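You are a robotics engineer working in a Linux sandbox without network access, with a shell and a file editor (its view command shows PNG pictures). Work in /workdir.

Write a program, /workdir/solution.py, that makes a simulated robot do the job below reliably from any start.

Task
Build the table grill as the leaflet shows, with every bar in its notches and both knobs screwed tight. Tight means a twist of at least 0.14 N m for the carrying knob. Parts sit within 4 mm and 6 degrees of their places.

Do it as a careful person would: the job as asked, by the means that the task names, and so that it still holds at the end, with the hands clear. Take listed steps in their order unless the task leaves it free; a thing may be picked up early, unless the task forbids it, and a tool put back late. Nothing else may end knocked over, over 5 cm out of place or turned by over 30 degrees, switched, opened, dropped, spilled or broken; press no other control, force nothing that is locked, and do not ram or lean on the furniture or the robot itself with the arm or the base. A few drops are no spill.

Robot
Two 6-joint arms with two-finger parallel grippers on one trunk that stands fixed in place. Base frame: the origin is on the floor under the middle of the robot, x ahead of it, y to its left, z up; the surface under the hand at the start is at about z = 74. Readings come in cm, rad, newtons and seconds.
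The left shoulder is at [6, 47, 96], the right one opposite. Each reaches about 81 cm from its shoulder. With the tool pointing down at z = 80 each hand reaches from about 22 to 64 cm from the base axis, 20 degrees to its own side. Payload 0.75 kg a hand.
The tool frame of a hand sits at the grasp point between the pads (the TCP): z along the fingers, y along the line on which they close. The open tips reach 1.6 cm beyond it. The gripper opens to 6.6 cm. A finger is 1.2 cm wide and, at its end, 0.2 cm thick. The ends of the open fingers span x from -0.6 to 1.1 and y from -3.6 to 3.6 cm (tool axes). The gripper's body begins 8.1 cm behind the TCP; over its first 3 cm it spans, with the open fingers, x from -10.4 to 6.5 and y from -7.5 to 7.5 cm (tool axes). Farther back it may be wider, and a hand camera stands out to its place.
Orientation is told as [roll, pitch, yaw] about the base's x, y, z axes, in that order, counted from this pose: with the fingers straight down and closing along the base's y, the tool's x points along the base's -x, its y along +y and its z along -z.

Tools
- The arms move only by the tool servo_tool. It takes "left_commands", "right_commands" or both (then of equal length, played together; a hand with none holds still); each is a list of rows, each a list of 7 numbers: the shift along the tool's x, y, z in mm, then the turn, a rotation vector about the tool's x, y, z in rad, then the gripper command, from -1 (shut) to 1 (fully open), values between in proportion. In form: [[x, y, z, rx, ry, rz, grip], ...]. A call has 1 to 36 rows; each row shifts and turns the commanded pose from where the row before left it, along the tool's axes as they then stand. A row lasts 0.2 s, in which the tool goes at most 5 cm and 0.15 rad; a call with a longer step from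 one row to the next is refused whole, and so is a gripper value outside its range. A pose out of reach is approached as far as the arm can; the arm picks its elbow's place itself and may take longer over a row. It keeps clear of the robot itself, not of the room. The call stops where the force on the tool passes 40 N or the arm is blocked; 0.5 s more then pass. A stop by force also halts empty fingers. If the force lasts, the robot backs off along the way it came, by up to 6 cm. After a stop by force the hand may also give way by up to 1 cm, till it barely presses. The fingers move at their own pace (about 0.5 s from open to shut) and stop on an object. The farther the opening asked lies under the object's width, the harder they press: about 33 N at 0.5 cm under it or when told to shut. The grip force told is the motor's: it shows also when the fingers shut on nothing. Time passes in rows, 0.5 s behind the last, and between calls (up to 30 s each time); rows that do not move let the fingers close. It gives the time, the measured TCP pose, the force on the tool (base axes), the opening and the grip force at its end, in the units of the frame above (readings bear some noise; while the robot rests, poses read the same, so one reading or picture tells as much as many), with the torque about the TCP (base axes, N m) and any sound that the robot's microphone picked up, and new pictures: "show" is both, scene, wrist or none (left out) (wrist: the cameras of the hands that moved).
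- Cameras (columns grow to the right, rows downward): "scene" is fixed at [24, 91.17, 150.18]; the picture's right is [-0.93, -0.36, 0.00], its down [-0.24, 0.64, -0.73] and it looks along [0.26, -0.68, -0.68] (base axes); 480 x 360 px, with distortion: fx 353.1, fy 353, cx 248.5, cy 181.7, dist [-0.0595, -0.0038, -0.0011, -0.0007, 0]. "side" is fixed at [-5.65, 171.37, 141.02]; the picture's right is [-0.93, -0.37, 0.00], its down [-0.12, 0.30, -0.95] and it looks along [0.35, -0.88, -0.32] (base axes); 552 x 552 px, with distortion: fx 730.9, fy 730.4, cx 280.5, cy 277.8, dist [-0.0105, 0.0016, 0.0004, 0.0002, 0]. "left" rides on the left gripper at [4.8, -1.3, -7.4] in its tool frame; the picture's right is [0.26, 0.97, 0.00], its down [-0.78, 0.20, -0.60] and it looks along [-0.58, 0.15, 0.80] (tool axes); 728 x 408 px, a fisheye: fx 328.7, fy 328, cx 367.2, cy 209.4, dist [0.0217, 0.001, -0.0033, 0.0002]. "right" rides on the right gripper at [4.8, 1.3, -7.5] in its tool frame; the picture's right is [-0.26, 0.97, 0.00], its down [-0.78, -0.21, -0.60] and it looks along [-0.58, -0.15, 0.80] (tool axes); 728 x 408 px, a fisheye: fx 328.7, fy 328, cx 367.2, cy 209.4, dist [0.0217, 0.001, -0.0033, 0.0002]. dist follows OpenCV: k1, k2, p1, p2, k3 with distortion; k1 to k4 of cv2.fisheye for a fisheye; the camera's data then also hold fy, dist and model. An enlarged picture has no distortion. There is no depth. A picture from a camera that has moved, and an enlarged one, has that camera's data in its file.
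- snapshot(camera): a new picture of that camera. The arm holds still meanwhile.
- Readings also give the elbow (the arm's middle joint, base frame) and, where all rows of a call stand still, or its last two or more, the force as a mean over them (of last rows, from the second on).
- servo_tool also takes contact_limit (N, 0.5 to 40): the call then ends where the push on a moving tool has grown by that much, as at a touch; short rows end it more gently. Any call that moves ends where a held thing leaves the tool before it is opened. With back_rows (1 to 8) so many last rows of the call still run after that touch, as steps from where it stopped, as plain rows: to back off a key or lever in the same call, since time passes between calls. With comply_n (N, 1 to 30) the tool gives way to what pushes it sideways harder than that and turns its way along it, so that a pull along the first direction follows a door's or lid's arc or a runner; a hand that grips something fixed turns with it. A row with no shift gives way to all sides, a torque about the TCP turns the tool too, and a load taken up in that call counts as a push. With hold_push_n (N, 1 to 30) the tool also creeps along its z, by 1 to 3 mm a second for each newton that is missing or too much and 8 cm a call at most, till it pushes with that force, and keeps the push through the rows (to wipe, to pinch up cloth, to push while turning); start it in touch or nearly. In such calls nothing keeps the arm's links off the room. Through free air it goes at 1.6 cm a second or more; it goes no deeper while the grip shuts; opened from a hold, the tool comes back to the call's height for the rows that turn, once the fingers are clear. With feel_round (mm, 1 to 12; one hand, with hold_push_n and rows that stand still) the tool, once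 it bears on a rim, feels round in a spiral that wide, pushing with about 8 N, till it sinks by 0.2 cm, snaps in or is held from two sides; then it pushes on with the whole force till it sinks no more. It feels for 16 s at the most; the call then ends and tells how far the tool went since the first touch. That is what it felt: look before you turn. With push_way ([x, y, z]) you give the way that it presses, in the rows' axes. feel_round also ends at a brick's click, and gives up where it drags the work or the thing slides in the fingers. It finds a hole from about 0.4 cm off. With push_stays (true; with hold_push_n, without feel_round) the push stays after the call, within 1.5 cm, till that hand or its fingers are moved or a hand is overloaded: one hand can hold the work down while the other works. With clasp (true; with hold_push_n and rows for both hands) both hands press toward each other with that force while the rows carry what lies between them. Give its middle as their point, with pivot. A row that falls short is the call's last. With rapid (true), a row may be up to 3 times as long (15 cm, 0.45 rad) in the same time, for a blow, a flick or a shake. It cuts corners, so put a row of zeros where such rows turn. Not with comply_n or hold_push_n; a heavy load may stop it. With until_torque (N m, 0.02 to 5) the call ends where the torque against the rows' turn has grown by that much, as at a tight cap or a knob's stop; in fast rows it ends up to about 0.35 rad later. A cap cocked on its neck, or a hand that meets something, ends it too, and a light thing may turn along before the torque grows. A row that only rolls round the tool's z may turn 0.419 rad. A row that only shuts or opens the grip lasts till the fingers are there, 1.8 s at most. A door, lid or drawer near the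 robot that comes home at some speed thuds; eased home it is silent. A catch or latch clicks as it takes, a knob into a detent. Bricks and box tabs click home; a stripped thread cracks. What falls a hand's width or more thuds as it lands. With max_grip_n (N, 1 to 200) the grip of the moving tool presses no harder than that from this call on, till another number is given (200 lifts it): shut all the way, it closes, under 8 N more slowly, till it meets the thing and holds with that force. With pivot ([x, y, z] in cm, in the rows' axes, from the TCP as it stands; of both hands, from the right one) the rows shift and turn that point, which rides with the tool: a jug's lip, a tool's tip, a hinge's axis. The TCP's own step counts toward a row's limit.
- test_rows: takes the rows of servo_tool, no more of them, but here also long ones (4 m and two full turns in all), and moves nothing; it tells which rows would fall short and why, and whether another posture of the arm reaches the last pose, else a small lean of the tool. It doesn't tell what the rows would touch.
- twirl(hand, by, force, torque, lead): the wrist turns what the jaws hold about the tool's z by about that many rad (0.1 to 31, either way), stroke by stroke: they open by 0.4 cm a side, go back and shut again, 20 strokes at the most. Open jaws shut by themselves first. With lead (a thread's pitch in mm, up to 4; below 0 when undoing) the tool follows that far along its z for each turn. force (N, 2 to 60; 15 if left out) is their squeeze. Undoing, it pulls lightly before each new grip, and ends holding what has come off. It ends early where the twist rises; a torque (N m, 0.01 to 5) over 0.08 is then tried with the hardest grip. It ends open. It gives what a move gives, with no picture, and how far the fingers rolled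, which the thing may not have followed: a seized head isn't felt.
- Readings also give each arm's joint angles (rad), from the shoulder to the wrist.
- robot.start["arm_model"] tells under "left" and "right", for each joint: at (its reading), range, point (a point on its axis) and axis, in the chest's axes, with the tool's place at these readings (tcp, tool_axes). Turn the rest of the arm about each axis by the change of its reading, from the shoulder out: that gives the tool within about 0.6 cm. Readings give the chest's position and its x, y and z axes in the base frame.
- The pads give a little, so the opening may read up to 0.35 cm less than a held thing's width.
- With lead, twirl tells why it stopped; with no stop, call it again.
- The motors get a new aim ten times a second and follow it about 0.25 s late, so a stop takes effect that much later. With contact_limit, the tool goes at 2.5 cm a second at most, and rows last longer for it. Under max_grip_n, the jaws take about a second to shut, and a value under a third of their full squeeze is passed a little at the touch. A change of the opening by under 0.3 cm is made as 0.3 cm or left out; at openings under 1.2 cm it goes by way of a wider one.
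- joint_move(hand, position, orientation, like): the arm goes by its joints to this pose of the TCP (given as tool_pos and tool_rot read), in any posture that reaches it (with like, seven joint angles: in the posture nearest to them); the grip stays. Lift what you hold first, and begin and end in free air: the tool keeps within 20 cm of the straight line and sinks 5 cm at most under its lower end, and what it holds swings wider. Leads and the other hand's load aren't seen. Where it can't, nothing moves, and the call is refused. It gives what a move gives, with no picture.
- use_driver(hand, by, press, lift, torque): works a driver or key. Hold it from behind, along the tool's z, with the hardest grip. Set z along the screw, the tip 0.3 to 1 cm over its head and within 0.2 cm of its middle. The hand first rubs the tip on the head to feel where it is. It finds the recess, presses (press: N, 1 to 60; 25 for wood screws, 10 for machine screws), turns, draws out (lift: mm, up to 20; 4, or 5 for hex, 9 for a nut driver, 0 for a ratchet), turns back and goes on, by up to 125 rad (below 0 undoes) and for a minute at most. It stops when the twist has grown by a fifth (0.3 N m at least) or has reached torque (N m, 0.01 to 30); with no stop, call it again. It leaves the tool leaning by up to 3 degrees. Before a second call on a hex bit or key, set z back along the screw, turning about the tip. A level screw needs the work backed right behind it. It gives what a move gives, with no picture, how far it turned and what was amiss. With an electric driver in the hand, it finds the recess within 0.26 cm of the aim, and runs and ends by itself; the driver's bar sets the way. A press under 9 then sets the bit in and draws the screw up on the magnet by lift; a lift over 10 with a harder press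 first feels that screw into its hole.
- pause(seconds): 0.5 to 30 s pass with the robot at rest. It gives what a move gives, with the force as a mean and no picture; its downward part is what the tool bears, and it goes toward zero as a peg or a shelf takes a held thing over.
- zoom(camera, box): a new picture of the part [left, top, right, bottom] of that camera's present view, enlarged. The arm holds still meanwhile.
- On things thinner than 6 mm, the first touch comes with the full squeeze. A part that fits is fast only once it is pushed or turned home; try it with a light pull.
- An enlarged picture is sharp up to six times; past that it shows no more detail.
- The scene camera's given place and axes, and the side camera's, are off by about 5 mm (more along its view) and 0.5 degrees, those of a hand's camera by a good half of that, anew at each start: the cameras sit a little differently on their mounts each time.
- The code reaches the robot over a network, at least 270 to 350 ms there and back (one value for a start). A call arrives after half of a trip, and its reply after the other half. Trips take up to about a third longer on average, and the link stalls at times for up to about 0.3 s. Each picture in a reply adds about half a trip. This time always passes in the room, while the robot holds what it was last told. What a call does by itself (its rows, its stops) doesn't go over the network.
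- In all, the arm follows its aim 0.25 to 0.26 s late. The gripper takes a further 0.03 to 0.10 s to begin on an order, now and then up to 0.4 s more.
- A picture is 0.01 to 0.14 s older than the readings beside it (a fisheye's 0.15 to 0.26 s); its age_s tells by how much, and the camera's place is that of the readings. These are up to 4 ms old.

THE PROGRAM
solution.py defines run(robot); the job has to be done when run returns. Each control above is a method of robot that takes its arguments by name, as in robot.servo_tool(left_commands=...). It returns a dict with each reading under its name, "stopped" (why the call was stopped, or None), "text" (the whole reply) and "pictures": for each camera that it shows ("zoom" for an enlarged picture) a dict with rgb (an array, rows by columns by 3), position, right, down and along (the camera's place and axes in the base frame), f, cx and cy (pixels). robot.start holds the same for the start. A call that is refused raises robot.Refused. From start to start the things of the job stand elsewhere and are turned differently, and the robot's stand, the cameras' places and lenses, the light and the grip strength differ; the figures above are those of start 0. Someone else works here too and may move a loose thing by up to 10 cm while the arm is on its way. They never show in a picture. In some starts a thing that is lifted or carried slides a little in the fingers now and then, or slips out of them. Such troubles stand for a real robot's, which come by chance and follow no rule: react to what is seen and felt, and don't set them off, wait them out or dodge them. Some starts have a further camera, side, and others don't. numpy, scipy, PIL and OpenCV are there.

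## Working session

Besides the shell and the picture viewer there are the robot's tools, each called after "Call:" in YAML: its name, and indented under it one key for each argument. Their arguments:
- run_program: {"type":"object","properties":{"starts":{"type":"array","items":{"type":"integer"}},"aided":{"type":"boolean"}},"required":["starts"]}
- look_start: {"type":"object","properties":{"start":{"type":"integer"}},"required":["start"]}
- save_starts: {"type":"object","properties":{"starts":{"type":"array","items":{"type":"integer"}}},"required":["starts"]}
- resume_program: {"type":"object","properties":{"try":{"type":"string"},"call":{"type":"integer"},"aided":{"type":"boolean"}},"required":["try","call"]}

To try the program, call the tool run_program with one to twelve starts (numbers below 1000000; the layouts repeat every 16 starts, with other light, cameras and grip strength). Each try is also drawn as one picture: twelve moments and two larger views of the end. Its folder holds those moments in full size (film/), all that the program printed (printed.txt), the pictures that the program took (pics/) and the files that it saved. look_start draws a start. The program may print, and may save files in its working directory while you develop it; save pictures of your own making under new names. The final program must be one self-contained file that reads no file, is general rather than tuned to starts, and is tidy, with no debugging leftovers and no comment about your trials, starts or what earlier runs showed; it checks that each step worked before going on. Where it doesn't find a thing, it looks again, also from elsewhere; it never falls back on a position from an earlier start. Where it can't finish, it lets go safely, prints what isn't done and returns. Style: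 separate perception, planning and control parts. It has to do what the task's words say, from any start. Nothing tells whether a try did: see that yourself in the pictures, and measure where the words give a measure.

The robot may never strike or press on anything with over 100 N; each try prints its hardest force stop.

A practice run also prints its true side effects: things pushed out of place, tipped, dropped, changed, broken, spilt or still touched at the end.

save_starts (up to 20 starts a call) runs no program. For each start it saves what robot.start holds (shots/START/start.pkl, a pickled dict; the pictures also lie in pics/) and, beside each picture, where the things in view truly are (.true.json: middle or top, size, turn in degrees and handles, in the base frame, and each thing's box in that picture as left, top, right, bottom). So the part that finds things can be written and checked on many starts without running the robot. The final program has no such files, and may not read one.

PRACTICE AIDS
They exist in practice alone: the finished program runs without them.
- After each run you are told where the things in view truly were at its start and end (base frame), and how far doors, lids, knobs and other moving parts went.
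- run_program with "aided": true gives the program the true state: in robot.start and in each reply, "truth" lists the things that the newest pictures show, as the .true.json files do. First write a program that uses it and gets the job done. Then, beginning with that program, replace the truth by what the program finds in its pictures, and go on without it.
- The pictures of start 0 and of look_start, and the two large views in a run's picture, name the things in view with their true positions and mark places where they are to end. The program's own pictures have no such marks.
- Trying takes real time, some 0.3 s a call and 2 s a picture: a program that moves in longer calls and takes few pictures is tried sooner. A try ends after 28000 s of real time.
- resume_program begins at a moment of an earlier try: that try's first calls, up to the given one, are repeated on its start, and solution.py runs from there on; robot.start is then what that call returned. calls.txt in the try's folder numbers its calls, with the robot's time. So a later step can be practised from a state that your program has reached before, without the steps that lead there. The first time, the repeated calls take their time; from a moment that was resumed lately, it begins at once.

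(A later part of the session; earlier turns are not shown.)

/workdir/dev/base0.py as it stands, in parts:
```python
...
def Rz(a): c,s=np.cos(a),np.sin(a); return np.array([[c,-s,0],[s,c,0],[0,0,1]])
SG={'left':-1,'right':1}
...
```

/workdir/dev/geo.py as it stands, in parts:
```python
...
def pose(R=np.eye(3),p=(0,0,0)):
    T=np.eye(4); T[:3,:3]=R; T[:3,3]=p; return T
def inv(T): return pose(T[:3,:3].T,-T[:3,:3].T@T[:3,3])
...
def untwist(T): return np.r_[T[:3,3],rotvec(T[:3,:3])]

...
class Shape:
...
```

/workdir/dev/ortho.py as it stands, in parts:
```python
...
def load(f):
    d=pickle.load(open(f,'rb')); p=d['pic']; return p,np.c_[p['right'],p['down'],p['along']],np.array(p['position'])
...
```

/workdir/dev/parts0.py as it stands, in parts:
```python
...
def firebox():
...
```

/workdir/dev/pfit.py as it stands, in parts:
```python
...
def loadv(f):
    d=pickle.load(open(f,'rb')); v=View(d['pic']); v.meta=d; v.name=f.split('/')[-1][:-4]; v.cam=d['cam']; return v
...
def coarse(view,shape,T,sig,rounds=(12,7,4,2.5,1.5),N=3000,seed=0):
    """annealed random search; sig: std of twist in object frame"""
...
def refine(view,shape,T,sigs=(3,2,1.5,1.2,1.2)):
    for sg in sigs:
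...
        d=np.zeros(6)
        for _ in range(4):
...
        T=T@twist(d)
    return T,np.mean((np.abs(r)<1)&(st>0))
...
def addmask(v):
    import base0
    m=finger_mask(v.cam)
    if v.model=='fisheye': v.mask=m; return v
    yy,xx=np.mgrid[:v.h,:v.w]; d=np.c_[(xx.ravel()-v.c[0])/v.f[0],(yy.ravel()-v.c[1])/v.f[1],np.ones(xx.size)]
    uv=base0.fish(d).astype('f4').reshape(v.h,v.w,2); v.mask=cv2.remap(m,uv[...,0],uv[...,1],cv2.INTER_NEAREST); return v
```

```bash
cd /workdir; ls runs; cd dev; cat > t.py <<'EOF'
from base0 import *
import glob
np.set_printoptions(suppress=True,linewidth=170,precision=1)
for f in sorted(glob.glob('/workdir/runs/*/log.pkl')):
    print(f); L=pickle.load(open(f,'rb'))
    for a in SG:
      for k in range(3):
        E=[(np.array(l['qc'])-l['q'])[[0,1,3,4,5,6]]*1000*[1,1,-1,1,1,1] for l in L if l['a']==a and l['tag'][0] in('osc','dith') and l['tag'][1]==k]
        up,dn=E[2],(E[1]+E[6])/2; print(a,k,'b',(up-dn)/2,'mid',(up+dn)/2,'dith',E[7]-(up+dn)/2)
        if k==1 and 'start3' in f: print(np.array(E))
EOF
python3 t.py
```

```text
002_start0
003_start0
004_start0
005_start3
006_start3
007_start3
008_start17
008_start3
008_start7
/workdir/runs/008_start17/log.pkl
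left 0 b [ 3.  18.   9.2  4.7  6.3  3.8] mid [ 4.2 -1.8  1.1 -7.7  0.5  8.5] dith [-3.   2.  -0.8  0.7  1.2 -5.3]
left 1 b [ 0.3 21.5 11.7  7.2  7.5 -0.7] mid [  2.  -13.4  -2.3  -2.3  -1.3   4.3] dith [-1.7  5.5  2.8 -1.8 -2.5  0.2]
left 2 b [ 3.5 20.  11.5  4.5  8.8  1. ] mid [-2.7 -6.5  3.6  0.9 -0.7 -4.9] dith [ 1.5  2.  -5.5  0.5 -3.2 -1. ]
right 0 b [ 4.  18.5 11.5  2.8  6.8  4.5] mid [  4.2  -2.3   0.8 -10.7  -1.    9.7] dith [1.  4.5 0.5 0.7 0.7 2.5]
right 1 b [ 3.8 26.8 17.3  3.   9.8  4.3] mid [ -1.5 -14.6  -4.8  -3.   -4.5   2.3] dith [ 1.8  8.8  1.3  4.  -1.2 -4.7]
right 2 b [ 2.5 19.5  8.2  4.5  4.   3. ] mid [ -1.4 -10.9  -0.9  -0.3  -2.7   0.9] dith [-1.5 10.5  6.2 -2.5  2.   5. ]
/workdir/runs/008_start3/log.pkl
left 0 b [ 3.5 17.   8.   2.8  4.5  5. ] mid [  3.7   1.2   4.3 -10.7   2.3   7.2] dith [-0.5  2.  -3.   1.7 -0.5  1. ]
left 1 b [ 4.  24.  11.5  1.7  8.5  3.5] mid [ 0.2 -8.9  0.9 -1.8 -0.3  3. ] dith [-2.   4.  -0.5  2.7 -3.5 -2.5]
[[  0.2  13.1   7.4   3.   -0.8   6.5]
 [ -3.8 -30.9  -8.6  -1.   -5.8  -1.5]
 [  4.2  15.1  12.4  -0.    8.2   6.5]
 [ -1.8  -1.9  -4.6  -6.   -6.8  -3.5]
 [ -2.8 -16.9 -10.6  -2.  -10.8  -2.5]
 [ -2.8 -31.9  -6.6  -5.   -4.8  -1.5]
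 [ -3.8 -34.9 -12.6  -6.  -11.8   0.5]
 [ -1.8  -4.9   0.4   1.   -3.8   0.5]]
left 2 b [ 2.  18.8  4.3  4.8  1.   3.5] mid [-3.2 -5.2 -0.1  3.6 -4.9 -5.4] dith [ 0.   5.8  0.3  6.8  2.  -5.5]
right 0 b [ 3.8 15.5  9.7  3.2  6.3  3.5] mid [-0.5 -4.3  0.6 -3.2 -0.5 -0.3] dith [ 1.8  2.5 -0.3  0.2 -1.8  1.5]
right 1 b [ 3.  22.5 11.8  3.8  5.8  3.3] mid [ -0.8 -12.4   2.7   1.2  -0.5   1.3] dith [-2.   2.5 -6.2  1.8 -7.2 -1.7]
[[ -0.8   8.1  10.4  10.    3.2  -2.5]
 [ -3.8 -34.9 -10.6  -1.   -9.8  -1.5]
 [  2.2  10.1  14.4   5.    5.2   4.5]
 [ -5.8  -4.9  -4.6   1.   -2.8  -8.5]
 [ -4.8 -19.9  -8.6   1.   -5.8  -4.5]
 [ -3.8 -34.9  -6.6  -1.   -3.8  -7.5]
 [ -3.8 -34.9  -7.6  -4.   -2.8  -2.5]
 [ -2.8  -9.9  -3.6   3.   -7.8  -0.5]]
right 2 b [ 3.5 17.5  5.2  4.8 -0.3  2.3] mid [ -2.4 -12.9  -3.9   3.5  -5.4  -6.3] dith [ 1.5 10.5  5.2 -1.2  3.8  7.2]
/workdir/runs/008_start7/log.pkl
left 0 b [ 2.  17.2  8.5  5.   4.8  1.3] mid [ -0.8 -10.1  -3.2  -1.   -1.    4. ] dith [ 0.   6.3  1.5 -2.   2.7 -0.8]
left 1 b [ 3.3 24.8 10.7  3.5  4.3  7.3] mid [ -1.  -19.6  -3.3   5.5  -5.    3.3] dith [-0.7  1.8  6.7 -2.5  4.3 -2.8]
left 2 b [ 3.  21.  11.   8.8  6.3 -1.7] mid [-0.2 -9.5  2.1  8.6 -3.2 -4.1] dith [-1.   5.  -5.  -5.2 -0.7  2.3]
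right 0 b [ 1.5 16.5 11.   4.5  5.5  2.8] mid [  3.7   4.7   5.3 -11.5   0.3   7.5] dith [2.5 2.5 2.  1.5 1.5 0.8]
right 1 b [ 2.8 22.   9.3  4.   5.8  2.8] mid [ -0.5 -15.9  -6.8  -2.   -6.5   1.8] dith [ 0.8 10.  14.2  2.   7.8 -1.3]
right 2 b [ 2.5 20.   9.5  2.5  6.5  6.5] mid [ 0.6 -6.4  2.8 -5.3 -1.2  3.4] dith [ 3.5  9.   3.5 -2.5 -2.5  5.5]
```

```bash
cd /workdir && ls && ls dev runs && cat dev/base0.py
```

```text
dev
m0.png
m1.png
mont.py
pics
runs
shots
solution.py
start0
v.png
v2.png
dev:
base0.py
fb.py
fb2.py
fb3.py
fb4.py
fb5.py
fb_T.pkl
fb_T2.pkl
fb_T3.pkl
fb_T4.pkl
fb_T5.pkl
geo.py
ortho.py
parts0.py
pfit.py
sheet.py
t.py

runs:
002_start0
003_start0
004_start0
005_start3
006_start3
007_start3
008_start17
008_start3
008_start7
import numpy as np, cv2, pickle, time
from scipy.spatial.transform import Rotation as Rot
R0=np.diag([-1.,1.,-1.])
def rpy2R(r): return Rot.from_euler('xyz',r).as_matrix()@R0
def R2rpy(R): return Rot.from_matrix(R@R0.T).as_euler('xyz')
def Rx(a): c,s=np.cos(a),np.sin(a); return np.array([[1,0,0],[0,c,-s],[0,s,c]])
def Ry(a): c,s=np.cos(a),np.sin(a); return np.array([[c,0,s],[0,1,0],[-s,0,c]])
def Rz(a): c,s=np.cos(a),np.sin(a); return np.array([[c,-s,0],[s,c,0],[0,0,1]])
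SG={'left':-1,'right':1}
SH={'left':np.array([6,47,96.]),'right':np.array([6,-47,96.])}
def fk(h,q):
    s=SG[h]; A=Rz(s*q[0]); R=A@Ry(q[1]+q[3])@Rz(s*q[4])@Ry(q[5])@Rz(s*q[6])
    return SH[h]+A@(Ry(q[1])@[6,0,30]+Ry(q[1]+q[3])@[0,0,30])+20*R[:,2],R
def ik(h,p,R):
    s=SG[h]; w=p-20*R[:,2]-SH[h]; az=np.arctan2(w[1],w[0]); r=np.hypot(w[0],w[1]); d=np.linalg.norm(w)
    a,b=np.hypot(6,30),30.
    c=(d*d-a*a-b*b)/(2*a*b)
    if c>0.985: return None
    e=np.arccos(c); off=np.arctan2(6,30)
    q2=np.arctan2(r,w[2])-np.arctan2(b*np.sin(e),a+b*np.cos(e))-off; q4=e+off
    M=(Rz(az)@Ry(q2+q4)).T@R
    q6=np.arccos(np.clip(M[2,2],-1,1)); q5=np.arctan2(M[1,2],M[0,2]); q7=np.arctan2(M[2,1],-M[2,0])
    if q6>2.15 or abs(q5)>3 or abs(q7)>3 or q2>1.2 or q2<-1.8: return None
    return np.array([s*az,q2,0,q4,s*q5,q6,s*q7])
CAMP={'left':np.array([4.8,-1.3,-7.4]),'right':np.array([4.8,1.3,-7.5])}
CAMR={'left':np.array([[.26,.97,0],[-.78,.20,-.6],[-.58,.15,.8]]).T,'right':np.array([[-.26,.97,0],[-.78,-.21,-.6],[-.58,-.15,.8]]).T}
for k in CAMR:
    u,_,vt=np.linalg.svd(CAMR[k]); CAMR[k]=u@vt
def fish(Xc):
    Xc=np.atleast_2d(Xc); r=np.hypot(Xc[:,0],Xc[:,1])+1e-9; t=np.arctan2(r,Xc[:,2]); td=t*(1+.0217*t**2+.001*t**4-.0033*t**6+.0002*t**8)
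    return np.c_[367.2+328.7*td*Xc[:,0]/r,209.4+328*td*Xc[:,1]/r]
class H:
    def __init__(s,robot):
        s.r=robot; s.last=robot.start; s.g={'left':1.,'right':1.}; s.log=[]
    def pose(s,h): return np.array(s.last[h+'_tool_pos']),rpy2R(s.last[h+'_tool_rot'])
    def rows(s,h,p,R,step=3.,ang=.12):
        p0,Ra=s.pose(h); rv=Rot.from_matrix(Ra.T@R).as_rotvec()
        n=int(max(1,np.ceil(np.linalg.norm(p-p0)/step),np.ceil(np.linalg.norm(rv)/ang)))
        rows=[];Rc=Ra
        for i in range(n):
            rows.append([float(v) for v in list(Rc.T@(p-p0)/n*10)+list(rv/n)]+[s.g[h]]); Rc=Rc@Rot.from_rotvec(rv/n).as_matrix()
        return rows
    def go(s,h,p,rpy,quiet=False,**k):
        p=np.array(p,float); R=rpy2R(rpy) if np.ndim(rpy)==1 else rpy
        rows=s.rows(h,p,R)
        for i in range(0,len(rows),36):
            s.last=s.r.servo_tool(**{h+'_commands':rows[i:i+36]},**k)
        if not quiet: print('go',h,p.round(2),R2rpy(R).round(3),'->',s.last[h+'_tool_pos'],s.last[h+'_tool_rot'],s.last[h+'_force'],s.last['stopped'])
    def snap(s,cam,name):
        r=s.r.snapshot(camera=cam); p=r['pictures'][cam]; s.keep(name,p,r,cam); return p
    def zoom(s,cam,box,name):
        r=s.r.zoom(camera=cam,box=[int(b) for b in box]); p=r['pictures']['zoom']; s.keep(name,p,r,cam); return p
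    def zoomat(s,h,X,half,name):
        p,R=s.pose(h); u,v=fish(CAMR[h].T@(R.T@(np.array(X)-p)-CAMP[h]))[0]
        u=np.clip(u,half,728-half); v=np.clip(v,half,408-half)
        return s.zoom(h,[u-half,v-half,u+half,v+half],name)
    def view(s,h,X,az,el,dist,zmin=88):
        """camera at azimuth az, elevation el (deg) seen from X"""
        az,el=np.radians([az,el]); d=-np.array([np.cos(az)*np.cos(el),np.sin(az)*np.cos(el),np.sin(el)])
        c=np.array(X)-dist*d; best=None
        v=CAMR[h]@np.array([0.03,0.02,1.]); v/=np.linalg.norm(v)
        A=Rot.align_vectors([d],[v])[0].as_matrix()
        for a in np.arange(0,6.28,.1):
            R=Rot.from_rotvec(d*a).as_matrix()@A; p=c-R@CAMP[h]; q=ik(h,p,R)
            if q is None or p[2]<zmin or (p-20*R[:,2])[2]<zmin+8: continue
            cost=np.linalg.norm(Rot.from_matrix(R@R0.T).as_rotvec())+.3*abs(q[4])
            if best is None or cost<best[0]: best=(cost,p,R)
        if best is None: print('no view',h,X,np.degrees([az,el]),dist); return False
        s.go(h,best[1],best[2],quiet=True); s.go(h,best[1],best[2],quiet=True); return True
    def keep(s,name,p,r,cam):
        cv2.imwrite(name+'.png',p['rgb'][:,:,::-1])
        pickle.dump(dict(cam=cam,pic=p,last={k:v for k,v in s.last.items() if k!='pictures'},r={k:v for k,v in r.items() if k!='pictures'}),open(name+'.pkl','wb'))
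```

```bash
cd /workdir && cat dev/geo.py dev/pfit.py dev/parts0.py
```

```text
import numpy as np, cv2
from scipy.spatial.transform import Rotation

def unit(v): 
    v=np.asarray(v,float); return v/(np.linalg.norm(v,axis=-1,keepdims=True)+1e-12)
def rot(v): return cv2.Rodrigues(np.asarray(v,float))[0]
def rotvec(R): return Rotation.from_matrix(R).as_rotvec()
def pose(R=np.eye(3),p=(0,0,0)):
    T=np.eye(4); T[:3,:3]=R; T[:3,3]=p; return T
def inv(T): return pose(T[:3,:3].T,-T[:3,:3].T@T[:3,3])
def apply(T,X): return np.asarray(X,float)@T[:3,:3].T+T[:3,3]
def twist(d): return pose(rot(d[3:]),d[:3])
def untwist(T): return np.r_[T[:3,3],rotvec(T[:3,:3])]

class Solid:
    """convex body between two matching polygons"""
    def __init__(s,a,b,round_=False,seen=True):
        s.a=np.asarray(a,float); s.b=np.asarray(b,float); s.round=round_; s.seen=seen
    def edges(s):
        a,b=s.a,s.b; an,bn=np.roll(a,-1,0),np.roll(b,-1,0)
        return np.r_[a,b,a],np.r_[an,bn,b]
    def planes(s):
        a,b=s.a,s.b; an,bn=np.roll(a,-1,0),np.roll(b,-1,0); mid=(a.mean(0)+b.mean(0))/2
        n=np.r_[np.cross(bn-a,b-an),[np.cross(a,an).sum(0)],[np.cross(b,bn).sum(0)]]; n=unit(n)
        p=np.r_[(a+an+b+bn)/4,[a.mean(0)],[b.mean(0)]]
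        n*=np.sign(((p-mid)*n).sum(1))[:,None]
        return np.c_[n,-(n*p).sum(1)]
def prism(poly,lo,hi,axis=2):
    poly=np.asarray(poly,float); return Solid(np.insert(poly,axis,lo,1),np.insert(poly,axis,hi,1))
def box(x0,x1,y0,y1,z0,z1): return prism([(x0,y0),(x1,y0),(x1,y1),(x0,y1)],z0,z1)
def cone(r0,r1,z0,z1,c=(0,0),n=20):
    t=np.arange(n)*2*np.pi/n; u=np.c_[np.cos(t),np.sin(t)]
    return Solid(np.insert(c+r0*u,2,z0,1),np.insert(c+r1*u,2,z1,1),True)
def tube(ri,ro,z0,z1,c=(0,0),n=20):
    t=np.arange(n+1)*2*np.pi/n; u=np.c_[np.cos(t),np.sin(t)]; out=[]
    for i in range(n):
        q=prism(c+np.array([ri*u[i],ro*u[i],ro*u[i+1],ri*u[i+1]]),z0,z1); q.round=True; out.append(q)
    return out
def walls(x0,x1,y0,y1,z0,z1,t):
    return [box(x0,x0+t,y0,y1,z0,z1),box(x1-t,x1,y0,y1,z0,z1),box(x0+t,x1-t,y0,y0+t,z0,z1),box(x0+t,x1-t,y1-t,y1,z0,z1)]

class Shape:
    def __init__(s,solids,step=0.5):
        s.solids=solids; pl=[q.planes() for q in solids]
        s.planes=np.concatenate(pl); s.first=np.cumsum([0]+[len(p) for p in pl[:-1]])
        E=[q.edges() for q in solids]; A=np.concatenate([e[0] for e in E]); B=np.concatenate([e[1] for e in E])
        soft=np.concatenate([(np.arange(3*len(q.a))<2*len(q.a)) if q.round=='lathe' else (np.arange(3*len(q.a))>=2*len(q.a))&q.round for q in solids])
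        seen=np.concatenate([np.full(3*len(q.a),q.seen) for q in solids])
        L=np.linalg.norm(B-A,axis=1); n=np.where((L>.15)&seen,np.maximum(1,np.round(L/step)),0).astype(int)
        e=np.repeat(np.arange(len(A)),n); t=np.concatenate([(np.arange(k)+.5)/k for k in n if k])
        X=A[e]+t[:,None]*(B-A)[e]; D=unit(B-A)[e]
        u=unit(np.cross(D,[.31,.53,.79])); v=np.cross(D,u); ang=np.arange(48)*np.pi/24+.013
        ring=np.cos(ang)[None,:,None]*u[:,None]+np.sin(ang)[None,:,None]*v[:,None]
        ins=np.stack([s.depth(X+.01*ring[:,k])<0 for k in range(48)],1); cnt=ins.sum(1)
        keep=((cnt>0)&(cnt<46)&(np.abs(cnt-24)>2))|(soft[e]&(cnt<30))
        out=unit(-(ring*ins[:,:,None]).sum(1))
        _,ui=np.unique(np.c_[X,np.abs(D)].round(2),axis=0,return_index=True); m=np.zeros(len(X),bool); m[ui]=True; keep&=m
        s.X,s.D,s.out,s.soft,s.convex,s.e,s.t,s.len=X[keep],D[keep],out[keep],soft[e][keep],cnt[keep]<24,e[keep],t[keep],(L/np.maximum(n,1))[e][keep]
    def depth(s,X):
        return np.maximum.reduceat(X@s.planes[:,:3].T+s.planes[:,3],s.first,1).min(1)
    def hides(s,c,X,grow=0.):
        P=s.planes.astype('f4'); d0=P[:,:3]@c.astype('f4')+P[:,3]-np.float32(grow); dd=(X-c).astype('f4')@P[:,:3].T
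        with np.errstate(divide='ignore',invalid='ignore'): t=-d0/dd
        tin=np.maximum.reduceat(np.where(dd<0,t,0),s.first,1); tout=np.minimum.reduceat(np.where(dd>=0,t,1),s.first,1)
        return (np.maximum(tin,0)<np.minimum(tout,1)).any(1)
    def visible(s,c):
        X=s.X+.004*s.out; ray=unit(X-c)
        ok=(~s.soft|(np.abs((ray*s.out).sum(1))<.16))&(np.abs((ray*s.D).sum(1))<.985)
        i=np.flatnonzero(ok); return i[~s.hides(c,X[i])]

class View:
    def __init__(s,pic):
        s.pic=pic; s.rgb=pic['rgb']; s.h,s.w=s.rgb.shape[:2]
        R=np.c_[pic['right'],pic['down'],pic['along']]; u,_,vt=np.linalg.svd(R); s.T=pose(u@vt,pic['position'])
        s.f=np.array([pic['f'],pic.get('fy',pic['f'])]); s.c=np.array([pic['cx'],pic['cy']]); s.model=pic.get('model'); s.k=pic.get('dist')
        s.img=cv2.GaussianBlur(np.sqrt(s.rgb.astype('f4')+4)*8,(0,0),.8)
        g=np.random.default_rng(0); uv=g.uniform([10,10],[s.w-10,s.h-10],(400,2)); s.noise=max(.08,float(np.median(s.profile(uv,unit(g.normal(size=(400,2))),3,3))))
    def project(s,X):
        k=s.k
        if s.model=='fisheye':
            r=np.hypot(X[...,0],X[...,1])+1e-9; t=np.arctan2(r,X[...,2]); q=t*t
            xy=X[...,:2]*(t*(1+q*(k[0]+q*(k[1]+q*(k[2]+q*k[3]))))/r)[...,None]
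        else:
            xy=X[...,:2]/np.maximum(X[...,2:],1e-3)
            if s.model=='radial':
                x,y=xy[...,0],xy[...,1]; q=np.minimum(x*x+y*y,1.5); g=1+q*(k[0]+q*(k[1]+q*k[4]))
                xy=np.stack([x*g+2*k[2]*x*y+k[3]*(q+2*x*x),y*g+k[2]*(q+2*y*y)+2*k[3]*x*y],-1)
        return xy*s.f+s.c
    def inside(s,uv,m=4): return (uv[:,0]>m)&(uv[:,1]>m)&(uv[:,0]<s.w-1-m)&(uv[:,1]<s.h-1-m)
    def profile(s,uv,n,K,along=2.):
        """edge strength along normals, offsets -K..K"""
        t=np.c_[-n[:,1],n[:,0]]; k=np.arange(-K-1,K+2); acc=0
        for a in (-1,-.5,0,.5,1):
            P=(uv+t*np.reshape(a*along,(-1,1)))[:,None]+k[None,:,None]*n[:,None]; P=P.astype('f4')
            acc=acc+cv2.remap(s.img,P[...,0],P[...,1],cv2.INTER_LINEAR,borderMode=cv2.BORDER_REPLICATE)
        g=(acc[:,2:]-acc[:,:-2])/10; lum=g.mean(2)
        return np.sqrt(lum**2+((g-lum[...,None])**2).sum(2))
def peaks(G,sig,noise):
    K=G.shape[1]//2; a,b,c=G[:,:-2],G[:,1:-1],G[:,2:]; k=np.arange(-K+1,K)
    off=k+np.clip(.5*(a-c)/np.minimum(a-2*b+c,-1e-6),-.5,.5)
    e=np.maximum(b/noise-2.,0); e=e/(e+3)
    sc=np.where((b>=a)&(b>c),e*np.exp(-.5*(off/sig)**2),0); j=sc.argmax(1); i=np.arange(len(G))
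    return off[i,j],np.where(sc[i,j]>1e-3,e[i,j],0)
def draw(view,shape,T,g=.6,col=(0,255,0),im=None,sc=1):
    if im is None:
        im=(255*(view.rgb[:,:,::-1]/255.)**g).astype('u1'); im=cv2.resize(im,None,fx=sc,fy=sc,interpolation=cv2.INTER_CUBIC)
    i=shape.visible(inv(T)[:3,3]); h=shape.D[i]*shape.len[i,None]*.25
    a=view.project(apply(T,shape.X[i]-h)); b=view.project(apply(T,shape.X[i]+h)); ok=view.inside(a,-20)&(apply(T,shape.X[i])[:,2]>1)
    for p,q in zip(a[ok],b[ok]): cv2.line(im,tuple((((p+.5)*sc-.5)*16).astype(int)),tuple((((q+.5)*sc-.5)*16).astype(int)),col,1,cv2.LINE_AA,4)
    return im
def socket(cx,cy,hx,hy,t,z0,z1,cw,ch):
    """four walls round an opening of half sizes hx, hy with a lead-in cw wide and ch high"""
    out=[]
    for s in (-1,1):
        cut=lambda c,h:[(c+s*h,z0),(c+s*(h+t),z0),(c+s*(h+t),z1),(c+s*(h+cw),z1),(c+s*h,z1-ch)]
        out+=[prism(cut(cx,hx),cy-hy-t,cy+hy+t,1),prism(cut(cy,hy),cx-hx-t,cx+hx+t,0)]
    return out
def ring(ri,ro,z0,z1,cw,ch,c=(0,0),n=20):
    cut=np.array([(ri,z0),(ro,z0),(ro,z1),(ri+cw,z1),(ri,z1-ch)])
    at=lambda a:np.c_[c[0]+cut[:,0]*np.cos(a),c[1]+cut[:,0]*np.sin(a),cut[:,1]]
    return [Solid(at(2*np.pi*i/n),at(2*np.pi*(i+1)/n),'lathe') for i in range(n)]
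from geo import *
import pickle
def loadv(f):
    d=pickle.load(open(f,'rb')); v=View(d['pic']); v.meta=d; v.name=f.split('/')[-1][:-4]; v.cam=d['cam']; return v
def setup(view,shape,T,mask=None):
    i=shape.visible(inv(T)[:3,3]); Xc=apply(T,shape.X[i]); uv=view.project(Xc)
    ok=view.inside(uv)&(Xc[:,2]>1)
    i,Xc,uv=i[ok],Xc[ok],uv[ok]
    if getattr(view,'mask',None) is not None:
        ok=view.mask[uv[:,1].astype(int),uv[:,0].astype(int)]==0; i,Xc,uv=i[ok],Xc[ok],uv[ok]
    t=view.project(Xc+.01*shape.D[i]@T[:3,:3].T)-uv; L=np.linalg.norm(t,axis=1)*100*shape.len[i]; t=unit(t); n=np.c_[t[:,1],-t[:,0]]
    G=np.stack([((view.project(Xc+.01*T[:3,k])-uv)*n).sum(1)*100 for k in range(3)],1)
    J=np.c_[G,np.cross(shape.X[i],G)]
    return i,uv,n,G,J,L
def coarse(view,shape,T,sig,rounds=(12,7,4,2.5,1.5),N=3000,seed=0):
    """annealed random search; sig: std of twist in object frame"""
    rng=np.random.default_rng(seed); C=np.diag(np.array(sig,float)**2)
    for b in rounds:
        i,uv,n,G,J,L=setup(view,shape,T)
        if len(i)>500: k=rng.choice(len(i),500,replace=False); uv,n,J=uv[k],n[k],J[k]
        K=int(min(80,3*np.sqrt(np.einsum('ij,jk,ik->i',J,C,J).mean())+4*b)); P=view.profile(uv,n,K,3); P=P/(P+1.5)
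        P=cv2.GaussianBlur(P,(0,1),b/2); P-=cv2.GaussianBlur(P,(0,1),b*3)*.7
        m=np.zeros(6); Cc=C.copy()
        for it in range(4):
            d=rng.multivariate_normal(m,Cc,N); k=np.clip(np.rint(d@J.T).astype(int)+K,0,2*K)
            sc=P[np.arange(len(J)),k].mean(1); top=d[np.argsort(-sc)[:N//40]]; m=top.mean(0); Cc=np.cov(top.T)*1.5+C*1e-4
        T=T@twist(m); C=C*.35
    return T
def refine(view,shape,T,sigs=(3,2,1.5,1.2,1.2)):
    for sg in sigs:
        i,uv,n,G,J,L=setup(view,shape,T); r,st=peaks(view.profile(uv,n,int(3*sg)+2,np.clip(L/2,1,5)),sg,view.noise)
        d=np.zeros(6)
        for _ in range(4):
            w=st/(1+((r-J@d)/(.5*sg))**2)**2; d=np.linalg.solve(J.T@(J*w[:,None])+np.diag([.3]*3+[300]*3),J.T@(w*r))
        T=T@twist(d)
    return T,np.mean((np.abs(r)<1)&(st>0))
def bundle(build,P,free,obs,sigs,step=.5,prior=.3,verbose=True):
    """obs: list of [view,T]; T changed in place"""
    P=dict(P); P0=dict(P)
    for sg in sigs:
        S=Shape(build(P),step)
        def pts(P):
            E=[q.edges() for q in build(P)]; A=np.concatenate([e[0] for e in E]); B=np.concatenate([e[1] for e in E]); return A[S.e]+S.t[:,None]*(B-A)[S.e]
        dX=np.stack([(pts({**P,k:P[k]+.001})-S.X)*1000 for k in free],2)
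        rows=[];R=[];W=[];nf=len(free); n=nf+6*len(obs)
        for j,(v,T) in enumerate(obs):
            i,uv,nn,G,J,L=setup(v,S,T); r,st=peaks(v.profile(uv,nn,int(3*sg)+2,np.clip(L/2,1,8)),sg,v.noise)
            A=np.zeros((len(i),n)); A[:,:nf]=np.einsum('ij,ijk->ik',G,dX[i]); A[:,nf+6*j:nf+6*j+6]=J; rows.append(A); R.append(r); W.append(st)
        A=np.concatenate(rows); r=np.concatenate(R); w0=np.concatenate(W); d=np.zeros(n)
        H0=np.diag([1/prior**2]*nf+([1]*3+[1000]*3)*len(obs)); b0=np.r_[[(P0[k]-P[k])/prior**2 for k in free],np.zeros(n-nf)]
        for _ in range(5):
            w=w0/(1+((r-A@d)/(sg*(1.5,1,.7,.5,.5)[_]))**2)**2; Hh=A.T@(A*w[:,None])+H0; d=np.linalg.solve(Hh,A.T@(w*r)+b0)
        for k,x in zip(free,d): P[k]+=x
        for j,o in enumerate(obs): o[1]=o[1]@twist(d[nf+6*j:nf+6*j+6])
    sd=np.sqrt(np.diag(np.linalg.inv(Hh)))
    if verbose:
        print(' '.join('%s=%.3f(%.3f)'%(k,P[k],s) for k,s in zip(free,sd)))
        print('inliers',[round(float(np.mean((np.abs(r_)<1)&(w_>0))),2) for r_,w_ in zip(R,W)])
    return P
def sheet(ims,cols,f='/workdir/v.png',sz=None):
    if sz: ims=[cv2.resize(i,(sz,int(sz*i.shape[0]/i.shape[1])),interpolation=cv2.INTER_AREA) for i in ims]
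    H=max(i.shape[0] for i in ims); W=max(i.shape[1] for i in ims)
    ims=[np.pad(i,((0,H-i.shape[0]),(0,W-i.shape[1]),(0,0))) for i in ims]
    while len(ims)%cols: ims.append(np.zeros_like(ims[0]))
    cv2.imwrite(f,np.vstack([np.hstack(ims[i:i+cols]) for i in range(0,len(ims),cols)]))
_FM={}
def finger_mask(h):
    if h not in _FM:
        ims=[pickle.load(open(f'/workdir/shots/{s}/start.pkl','rb'))['pictures'][h]['rgb'].max(2) for s in range(16)]
        m=(np.percentile(ims,75,axis=0)<75).astype('u1'); m=cv2.morphologyEx(m,cv2.MORPH_OPEN,np.ones((5,5)))
        _FM[h]=cv2.dilate(m,cv2.getStructuringElement(cv2.MORPH_ELLIPSE,(31,31)))
    return _FM[h]
def addmask(v):
    import base0
    m=finger_mask(v.cam)
    if v.model=='fisheye': v.mask=m; return v
    yy,xx=np.mgrid[:v.h,:v.w]; d=np.c_[(xx.ravel()-v.c[0])/v.f[0],(yy.ravel()-v.c[1])/v.f[1],np.ones(xx.size)]
    uv=base0.fish(d).astype('f4').reshape(v.h,v.w,2); v.mask=cv2.remap(m,uv[...,0],uv[...,1],cv2.INTER_NEAREST); return v
from geo import *
def firebox():
    S=[box(-11.4,11.4,-7,7,2.0,2.4)]+socket(0,0,11.1,6.7,.3,2.4,4.2,.08,.13)
    for s in (-1,1):
        S+=socket(s*12.05,0,.25,6.55,.3,2.0,5.0,.15,.25); x=s*6.5
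        S+=[box(x-.3,x+.3,-7.78,-7.0,2.0,6.6),box(x-.3,x+.3,-10.18,-6.82,6.6,7.18),box(x-.3,x+.3,-10.18,-9.68,7.18,8.18),box(x-.3,x+.3,-7.32,-6.82,7.18,8.18)]
        S+=[box(s*10.4-.7,s*10.4+.7,t*6.1-.7,t*6.1+.7,0,2.0) for t in (-1,1)]
    S+=socket(0,8.14,10.05,.18,.3,2.0,4.6,.14,.24)
    for k in (-1,0,1): S+=socket(k*7.2,0,2.67,5.57,.315,2.4,3.0,.15,.22)
    return S+ring(1.67,2.07,2.4,3.4,.15,.15,(0,-9.1))+[cone(2.07,2.07,2.0,2.4,(0,-9.1))]
```

View /workdir/start0/pics/000_scene.png

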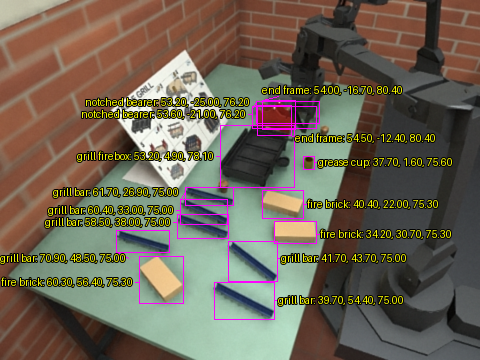

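```bash
cd /workdir && cat solution.py | sed -n '/^def run/,$p' && ls runs/008_start3 | head -50 && ls shots/3 shots/3/pics && cat dev/sheet.py dev/ortho.py
```

```text
def run(robot):
    h=H(robot); log=[]
    cmd={a:T4(*h.pose(a)) for a in SG}
    def send(a,qs,tag):
        rows=[]
        for q in qs:
            T=T4(*fk(a,q)); D=np.linalg.inv(cmd[a])@T; rows.append([float(v) for v in np.r_[D[:3,3]*10,Rot.from_matrix(D[:3,:3]).as_rotvec()]]+[1.]); cmd[a]=T
        for i in range(0,len(rows),36): h.last=robot.servo_tool(**{a+'_commands':rows[i:i+36]})
        L=h.last; log.append(dict(a=a,tag=tag,qc=qs[-1],q=L[a+'_joint angles'],pos=L[a+'_tool_pos'],rot=L[a+'_tool_rot'],F=L[a+'_force'],M=L[a+'_ft_torque'],text=L['text']))
    def to(a,q1,tag):
        q0=ik(a,cmd[a][:3,3],cmd[a][:3,:3]); n=int(np.abs(q1-q0).max()/.05)+1
        send(a,[q0+(q1-q0)*(i+1)/n for i in range(n)],tag)
    for a,s in (('left',1),('right',-1)):
        for k,(p,r) in enumerate([([35,30*s,96],[0,0,0]),([42,4*s,93],[0,-.3,0]),([42,8*s,92],[-.5*s,-.3,.5])]):
            q=ik(a,np.array(p,float),rpy2R(r)); to(a,q,('go',k))
            for d in (.03,-.03,.03,0.015,0,-.015,-.03):
                to(a,q+d*np.array([1,1,0,-1,1,1,1]),('osc',k,d))
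            send(a,[q+(.03*(1-i/16))*(-1)**i*np.array([1,1,0,-1,1,1,1]) for i in range(17)],('dith',k))
        to(a,ik(a,np.array([25,40*s,105.]),R0),('park',))
    pickle.dump(log,open('log.pkl','wb'))
    fbx=[t for t in robot.start['truth'] if t['name']=='grill firebox'][0]; X=np.array(fbx['centre'])+[1,0,-1]
    rng=np.random.default_rng(1)
    for a,s in (('left',1),('right',-1)):
        k=0
        while k<14:
            p=X+[rng.uniform(-22,2),s*rng.uniform(-3,25),rng.uniform(14,28)]
            R=rpy2R([-s*rng.uniform(-.2,.7),rng.uniform(-.7,.4),rng.uniform(-2,2)]); q=ik(a,p,R)
            if q is None or abs(q[4])>1.2 or abs(q[6])>2.6: continue
            u,v=fish(CAMR[a].T@(R.T@(X-p)-CAMP[a]))[0]
            if not(300<u<440 and 70<v<300): continue
            to(a,q,('view',k)); h.snap(a,'V%s%02d'%(a[0],k)); k+=1
        to(a,ik(a,np.array([25,40*s,105.]),R0),('park',))
    pickle.dump(log,open('log.pkl','wb'))
Vl00.pkl
Vl00.png
Vl01.pkl
Vl01.png
Vl02.pkl
Vl02.png
Vl03.pkl
Vl03.png
Vl04.pkl
Vl04.png
Vl05.pkl
Vl05.png
Vl06.pkl
Vl06.png
Vl07.pkl
Vl07.png
Vl08.pkl
Vl08.png
Vl09.pkl
Vl09.png
Vl10.pkl
Vl10.png
Vl11.pkl
Vl11.png
Vl12.pkl
Vl12.png
Vl13.pkl
Vl13.png
Vr00.pkl
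Vr00.png
Vr01.pkl
Vr01.png
Vr02.pkl
Vr02.png
Vr03.pkl
Vr03.png
Vr04.pkl
Vr04.png
Vr05.pkl
Vr05.png
Vr06.pkl
Vr06.png
Vr07.pkl
Vr07.png
Vr08.pkl
Vr08.png
Vr09.pkl
Vr09.png
Vr10.pkl
Vr10.png
shots/3:
pics
start.pkl

shots/3/pics:
000_left.json
000_left.png
000_left.true.json
000_right.json
000_right.png
000_right.true.json
000_scene.json
000_scene.png
000_scene.true.json
000_side.json
000_side.png
000_side.true.json
import sys,cv2,numpy as np
# usage: sheet.py dir cols size gamma names...
d=sys.argv[1]; cols=int(sys.argv[2]); sz=int(sys.argv[3]); g=float(sys.argv[4]); names=sys.argv[5:]
ims=[]
for n in names:
    im=cv2.imread(f'{d}/{n}.png' if not n.endswith(('.png','.jpg')) else f'{d}/{n}')
    if im is None: print('missing',n); continue
    im=(255*(im/255.)**g).astype(np.uint8)
    im=cv2.resize(im,(sz,int(sz*im.shape[0]/im.shape[1])),interpolation=cv2.INTER_AREA if sz<im.shape[1] else cv2.INTER_CUBIC)
    cv2.putText(im,n[-28:],(4,16),0,.55,(0,255,255),1); ims.append(im)
H=max(i.shape[0] for i in ims)
ims=[np.pad(i,((0,H-i.shape[0]),(0,0),(0,0))) for i in ims]
while len(ims)%cols: ims.append(np.zeros_like(ims[0]))
cv2.imwrite('/workdir/v.png',np.vstack([np.hstack(ims[i:i+cols]) for i in range(0,len(ims),cols)]))
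import sys,pickle,numpy as np,cv2
def load(f):
    d=pickle.load(open(f,'rb')); p=d['pic']; return p,np.c_[p['right'],p['down'],p['along']],np.array(p['position'])
def ortho(p,R,c,o,ex,ey,xr,yr,ppc=30,g=0.6,grid=1):
    xs=np.arange(xr[0],xr[1],1/ppc); ys=np.arange(yr[1],yr[0],-1/ppc)
    X=np.array(o)+xs[None,:,None]*np.array(ex)+ys[:,None,None]*np.array(ey)
    C=(X-c)@R; u=p['cx']+p['f']*C[...,0]/C[...,2]; v=p['cy']+p['f']*C[...,1]/C[...,2]
    im=cv2.remap(p['rgb'][:,:,::-1],u.astype('f4'),v.astype('f4'),cv2.INTER_CUBIC)
    im=(255*(im/255.)**g).astype('u1'); ov=im.copy()
    for x in np.arange(np.ceil(xr[0]),xr[1],grid):
        k=int(round((x-xr[0])*ppc)); cv2.line(ov,(k,0),(k,im.shape[0]),(255,255,0),1)
    for y in np.arange(np.ceil(yr[0]),yr[1],grid):
        k=int(round((yr[1]-y)*ppc)); cv2.line(ov,(0,k),(im.shape[1],k),(255,255,0),1)
    im=cv2.addWeighted(im,.75,ov,.25,0)
    for x in np.arange(np.ceil(xr[0]),xr[1],grid): cv2.putText(im,'%g'%x,(int((x-xr[0])*ppc)+1,10),0,.35,(0,0,255),1)
    for y in np.arange(np.ceil(yr[0]),yr[1],grid): cv2.putText(im,'%g'%y,(1,int((yr[1]-y)*ppc)-1),0,.35,(0,0,255),1)
    return im
```

```bash
cd /workdir/dev && cat > armfit.py <<'EOF'
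from pfit import *
import parts0, base0, glob, sys, json
S=Shape(parts0.firebox(),.5)
out={}
for st in (3,7,17):
    d=f'/workdir/runs/008_start{st}'
    tr=[t for t in json.load(open(f'/workdir/shots/{st%16}/pics/000_scene.true.json')) if True] if 0 else None
    fs=sorted(glob.glob(d+'/V*.pkl')); res=[]
    for f in fs:
        v=addmask(loadv(f)); L=v.meta['last']
        tr=[t for t in (v.meta['r'].get('truth') or L.get('truth')) if t['name']=='grill firebox']
        if tr: fb=tr[0]
        yaw=np.radians(fb['turn'] if 'turn' in fb else fb['yaw']); R=base0.Rz(yaw); c=np.array(fb['centre']); c[2]=74; c=c+R@[0,1.26,0]
        Tf=pose(R,c); T=inv(v.T)@Tf
        best=None
        for seed in range(3):
            T1=coarse(v,S,T,[1,1,1,.04,.04,.04],seed=seed); T1,q=refine(v,S,T1)
            if best is None or q>best[1]: best=(T1,q)
        T1,q=best
        res.append(dict(name=v.name,cam=v.cam,T=T1,q=q,Tf=Tf,camT=v.T,joints=L[v.cam+'_joint angles'],pos=L[v.cam+'_tool_pos'],rot=L[v.cam+'_tool_rot']))
        e=untwist(Tf@inv(T1)@inv(v.T)); Tt=Tf@inv(T1)
        print(st,v.name,round(q,2),(Tt[:3,3]-v.T[:3,3]).round(2),np.degrees(e[3:]).round(1))
    out[st]=res
pickle.dump(out,open('armfit.pkl','wb'))
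EOF
python3 - <<'EOF'
import pickle
d=pickle.load(open('/workdir/runs/008_start3/Vl00.pkl','rb')); print(d['r'].keys()); print([t for t in d['last']['truth'] if 'firebox' in t['name']]); print(d['r'].get('truth',[None])[0])
EOF
```

```text
dict_keys(['stopped', 'text', 'taken', 'truth'])
[{'name': 'grill firebox', 'centre': [40.6, -1.7, 78.1], 'size': [25.2, 19.8, 8.2], 'yaw': -89.0, 'tilt': 0, 'foot_top_z': [74.0, 82.2]}]
{'name': 'grill firebox', 'centre': [40.6, -1.7, 78.1], 'size': [25.2, 19.8, 8.2], 'yaw': -89.0, 'tilt': 0, 'foot_top_z': [74.0, 82.2]}
```

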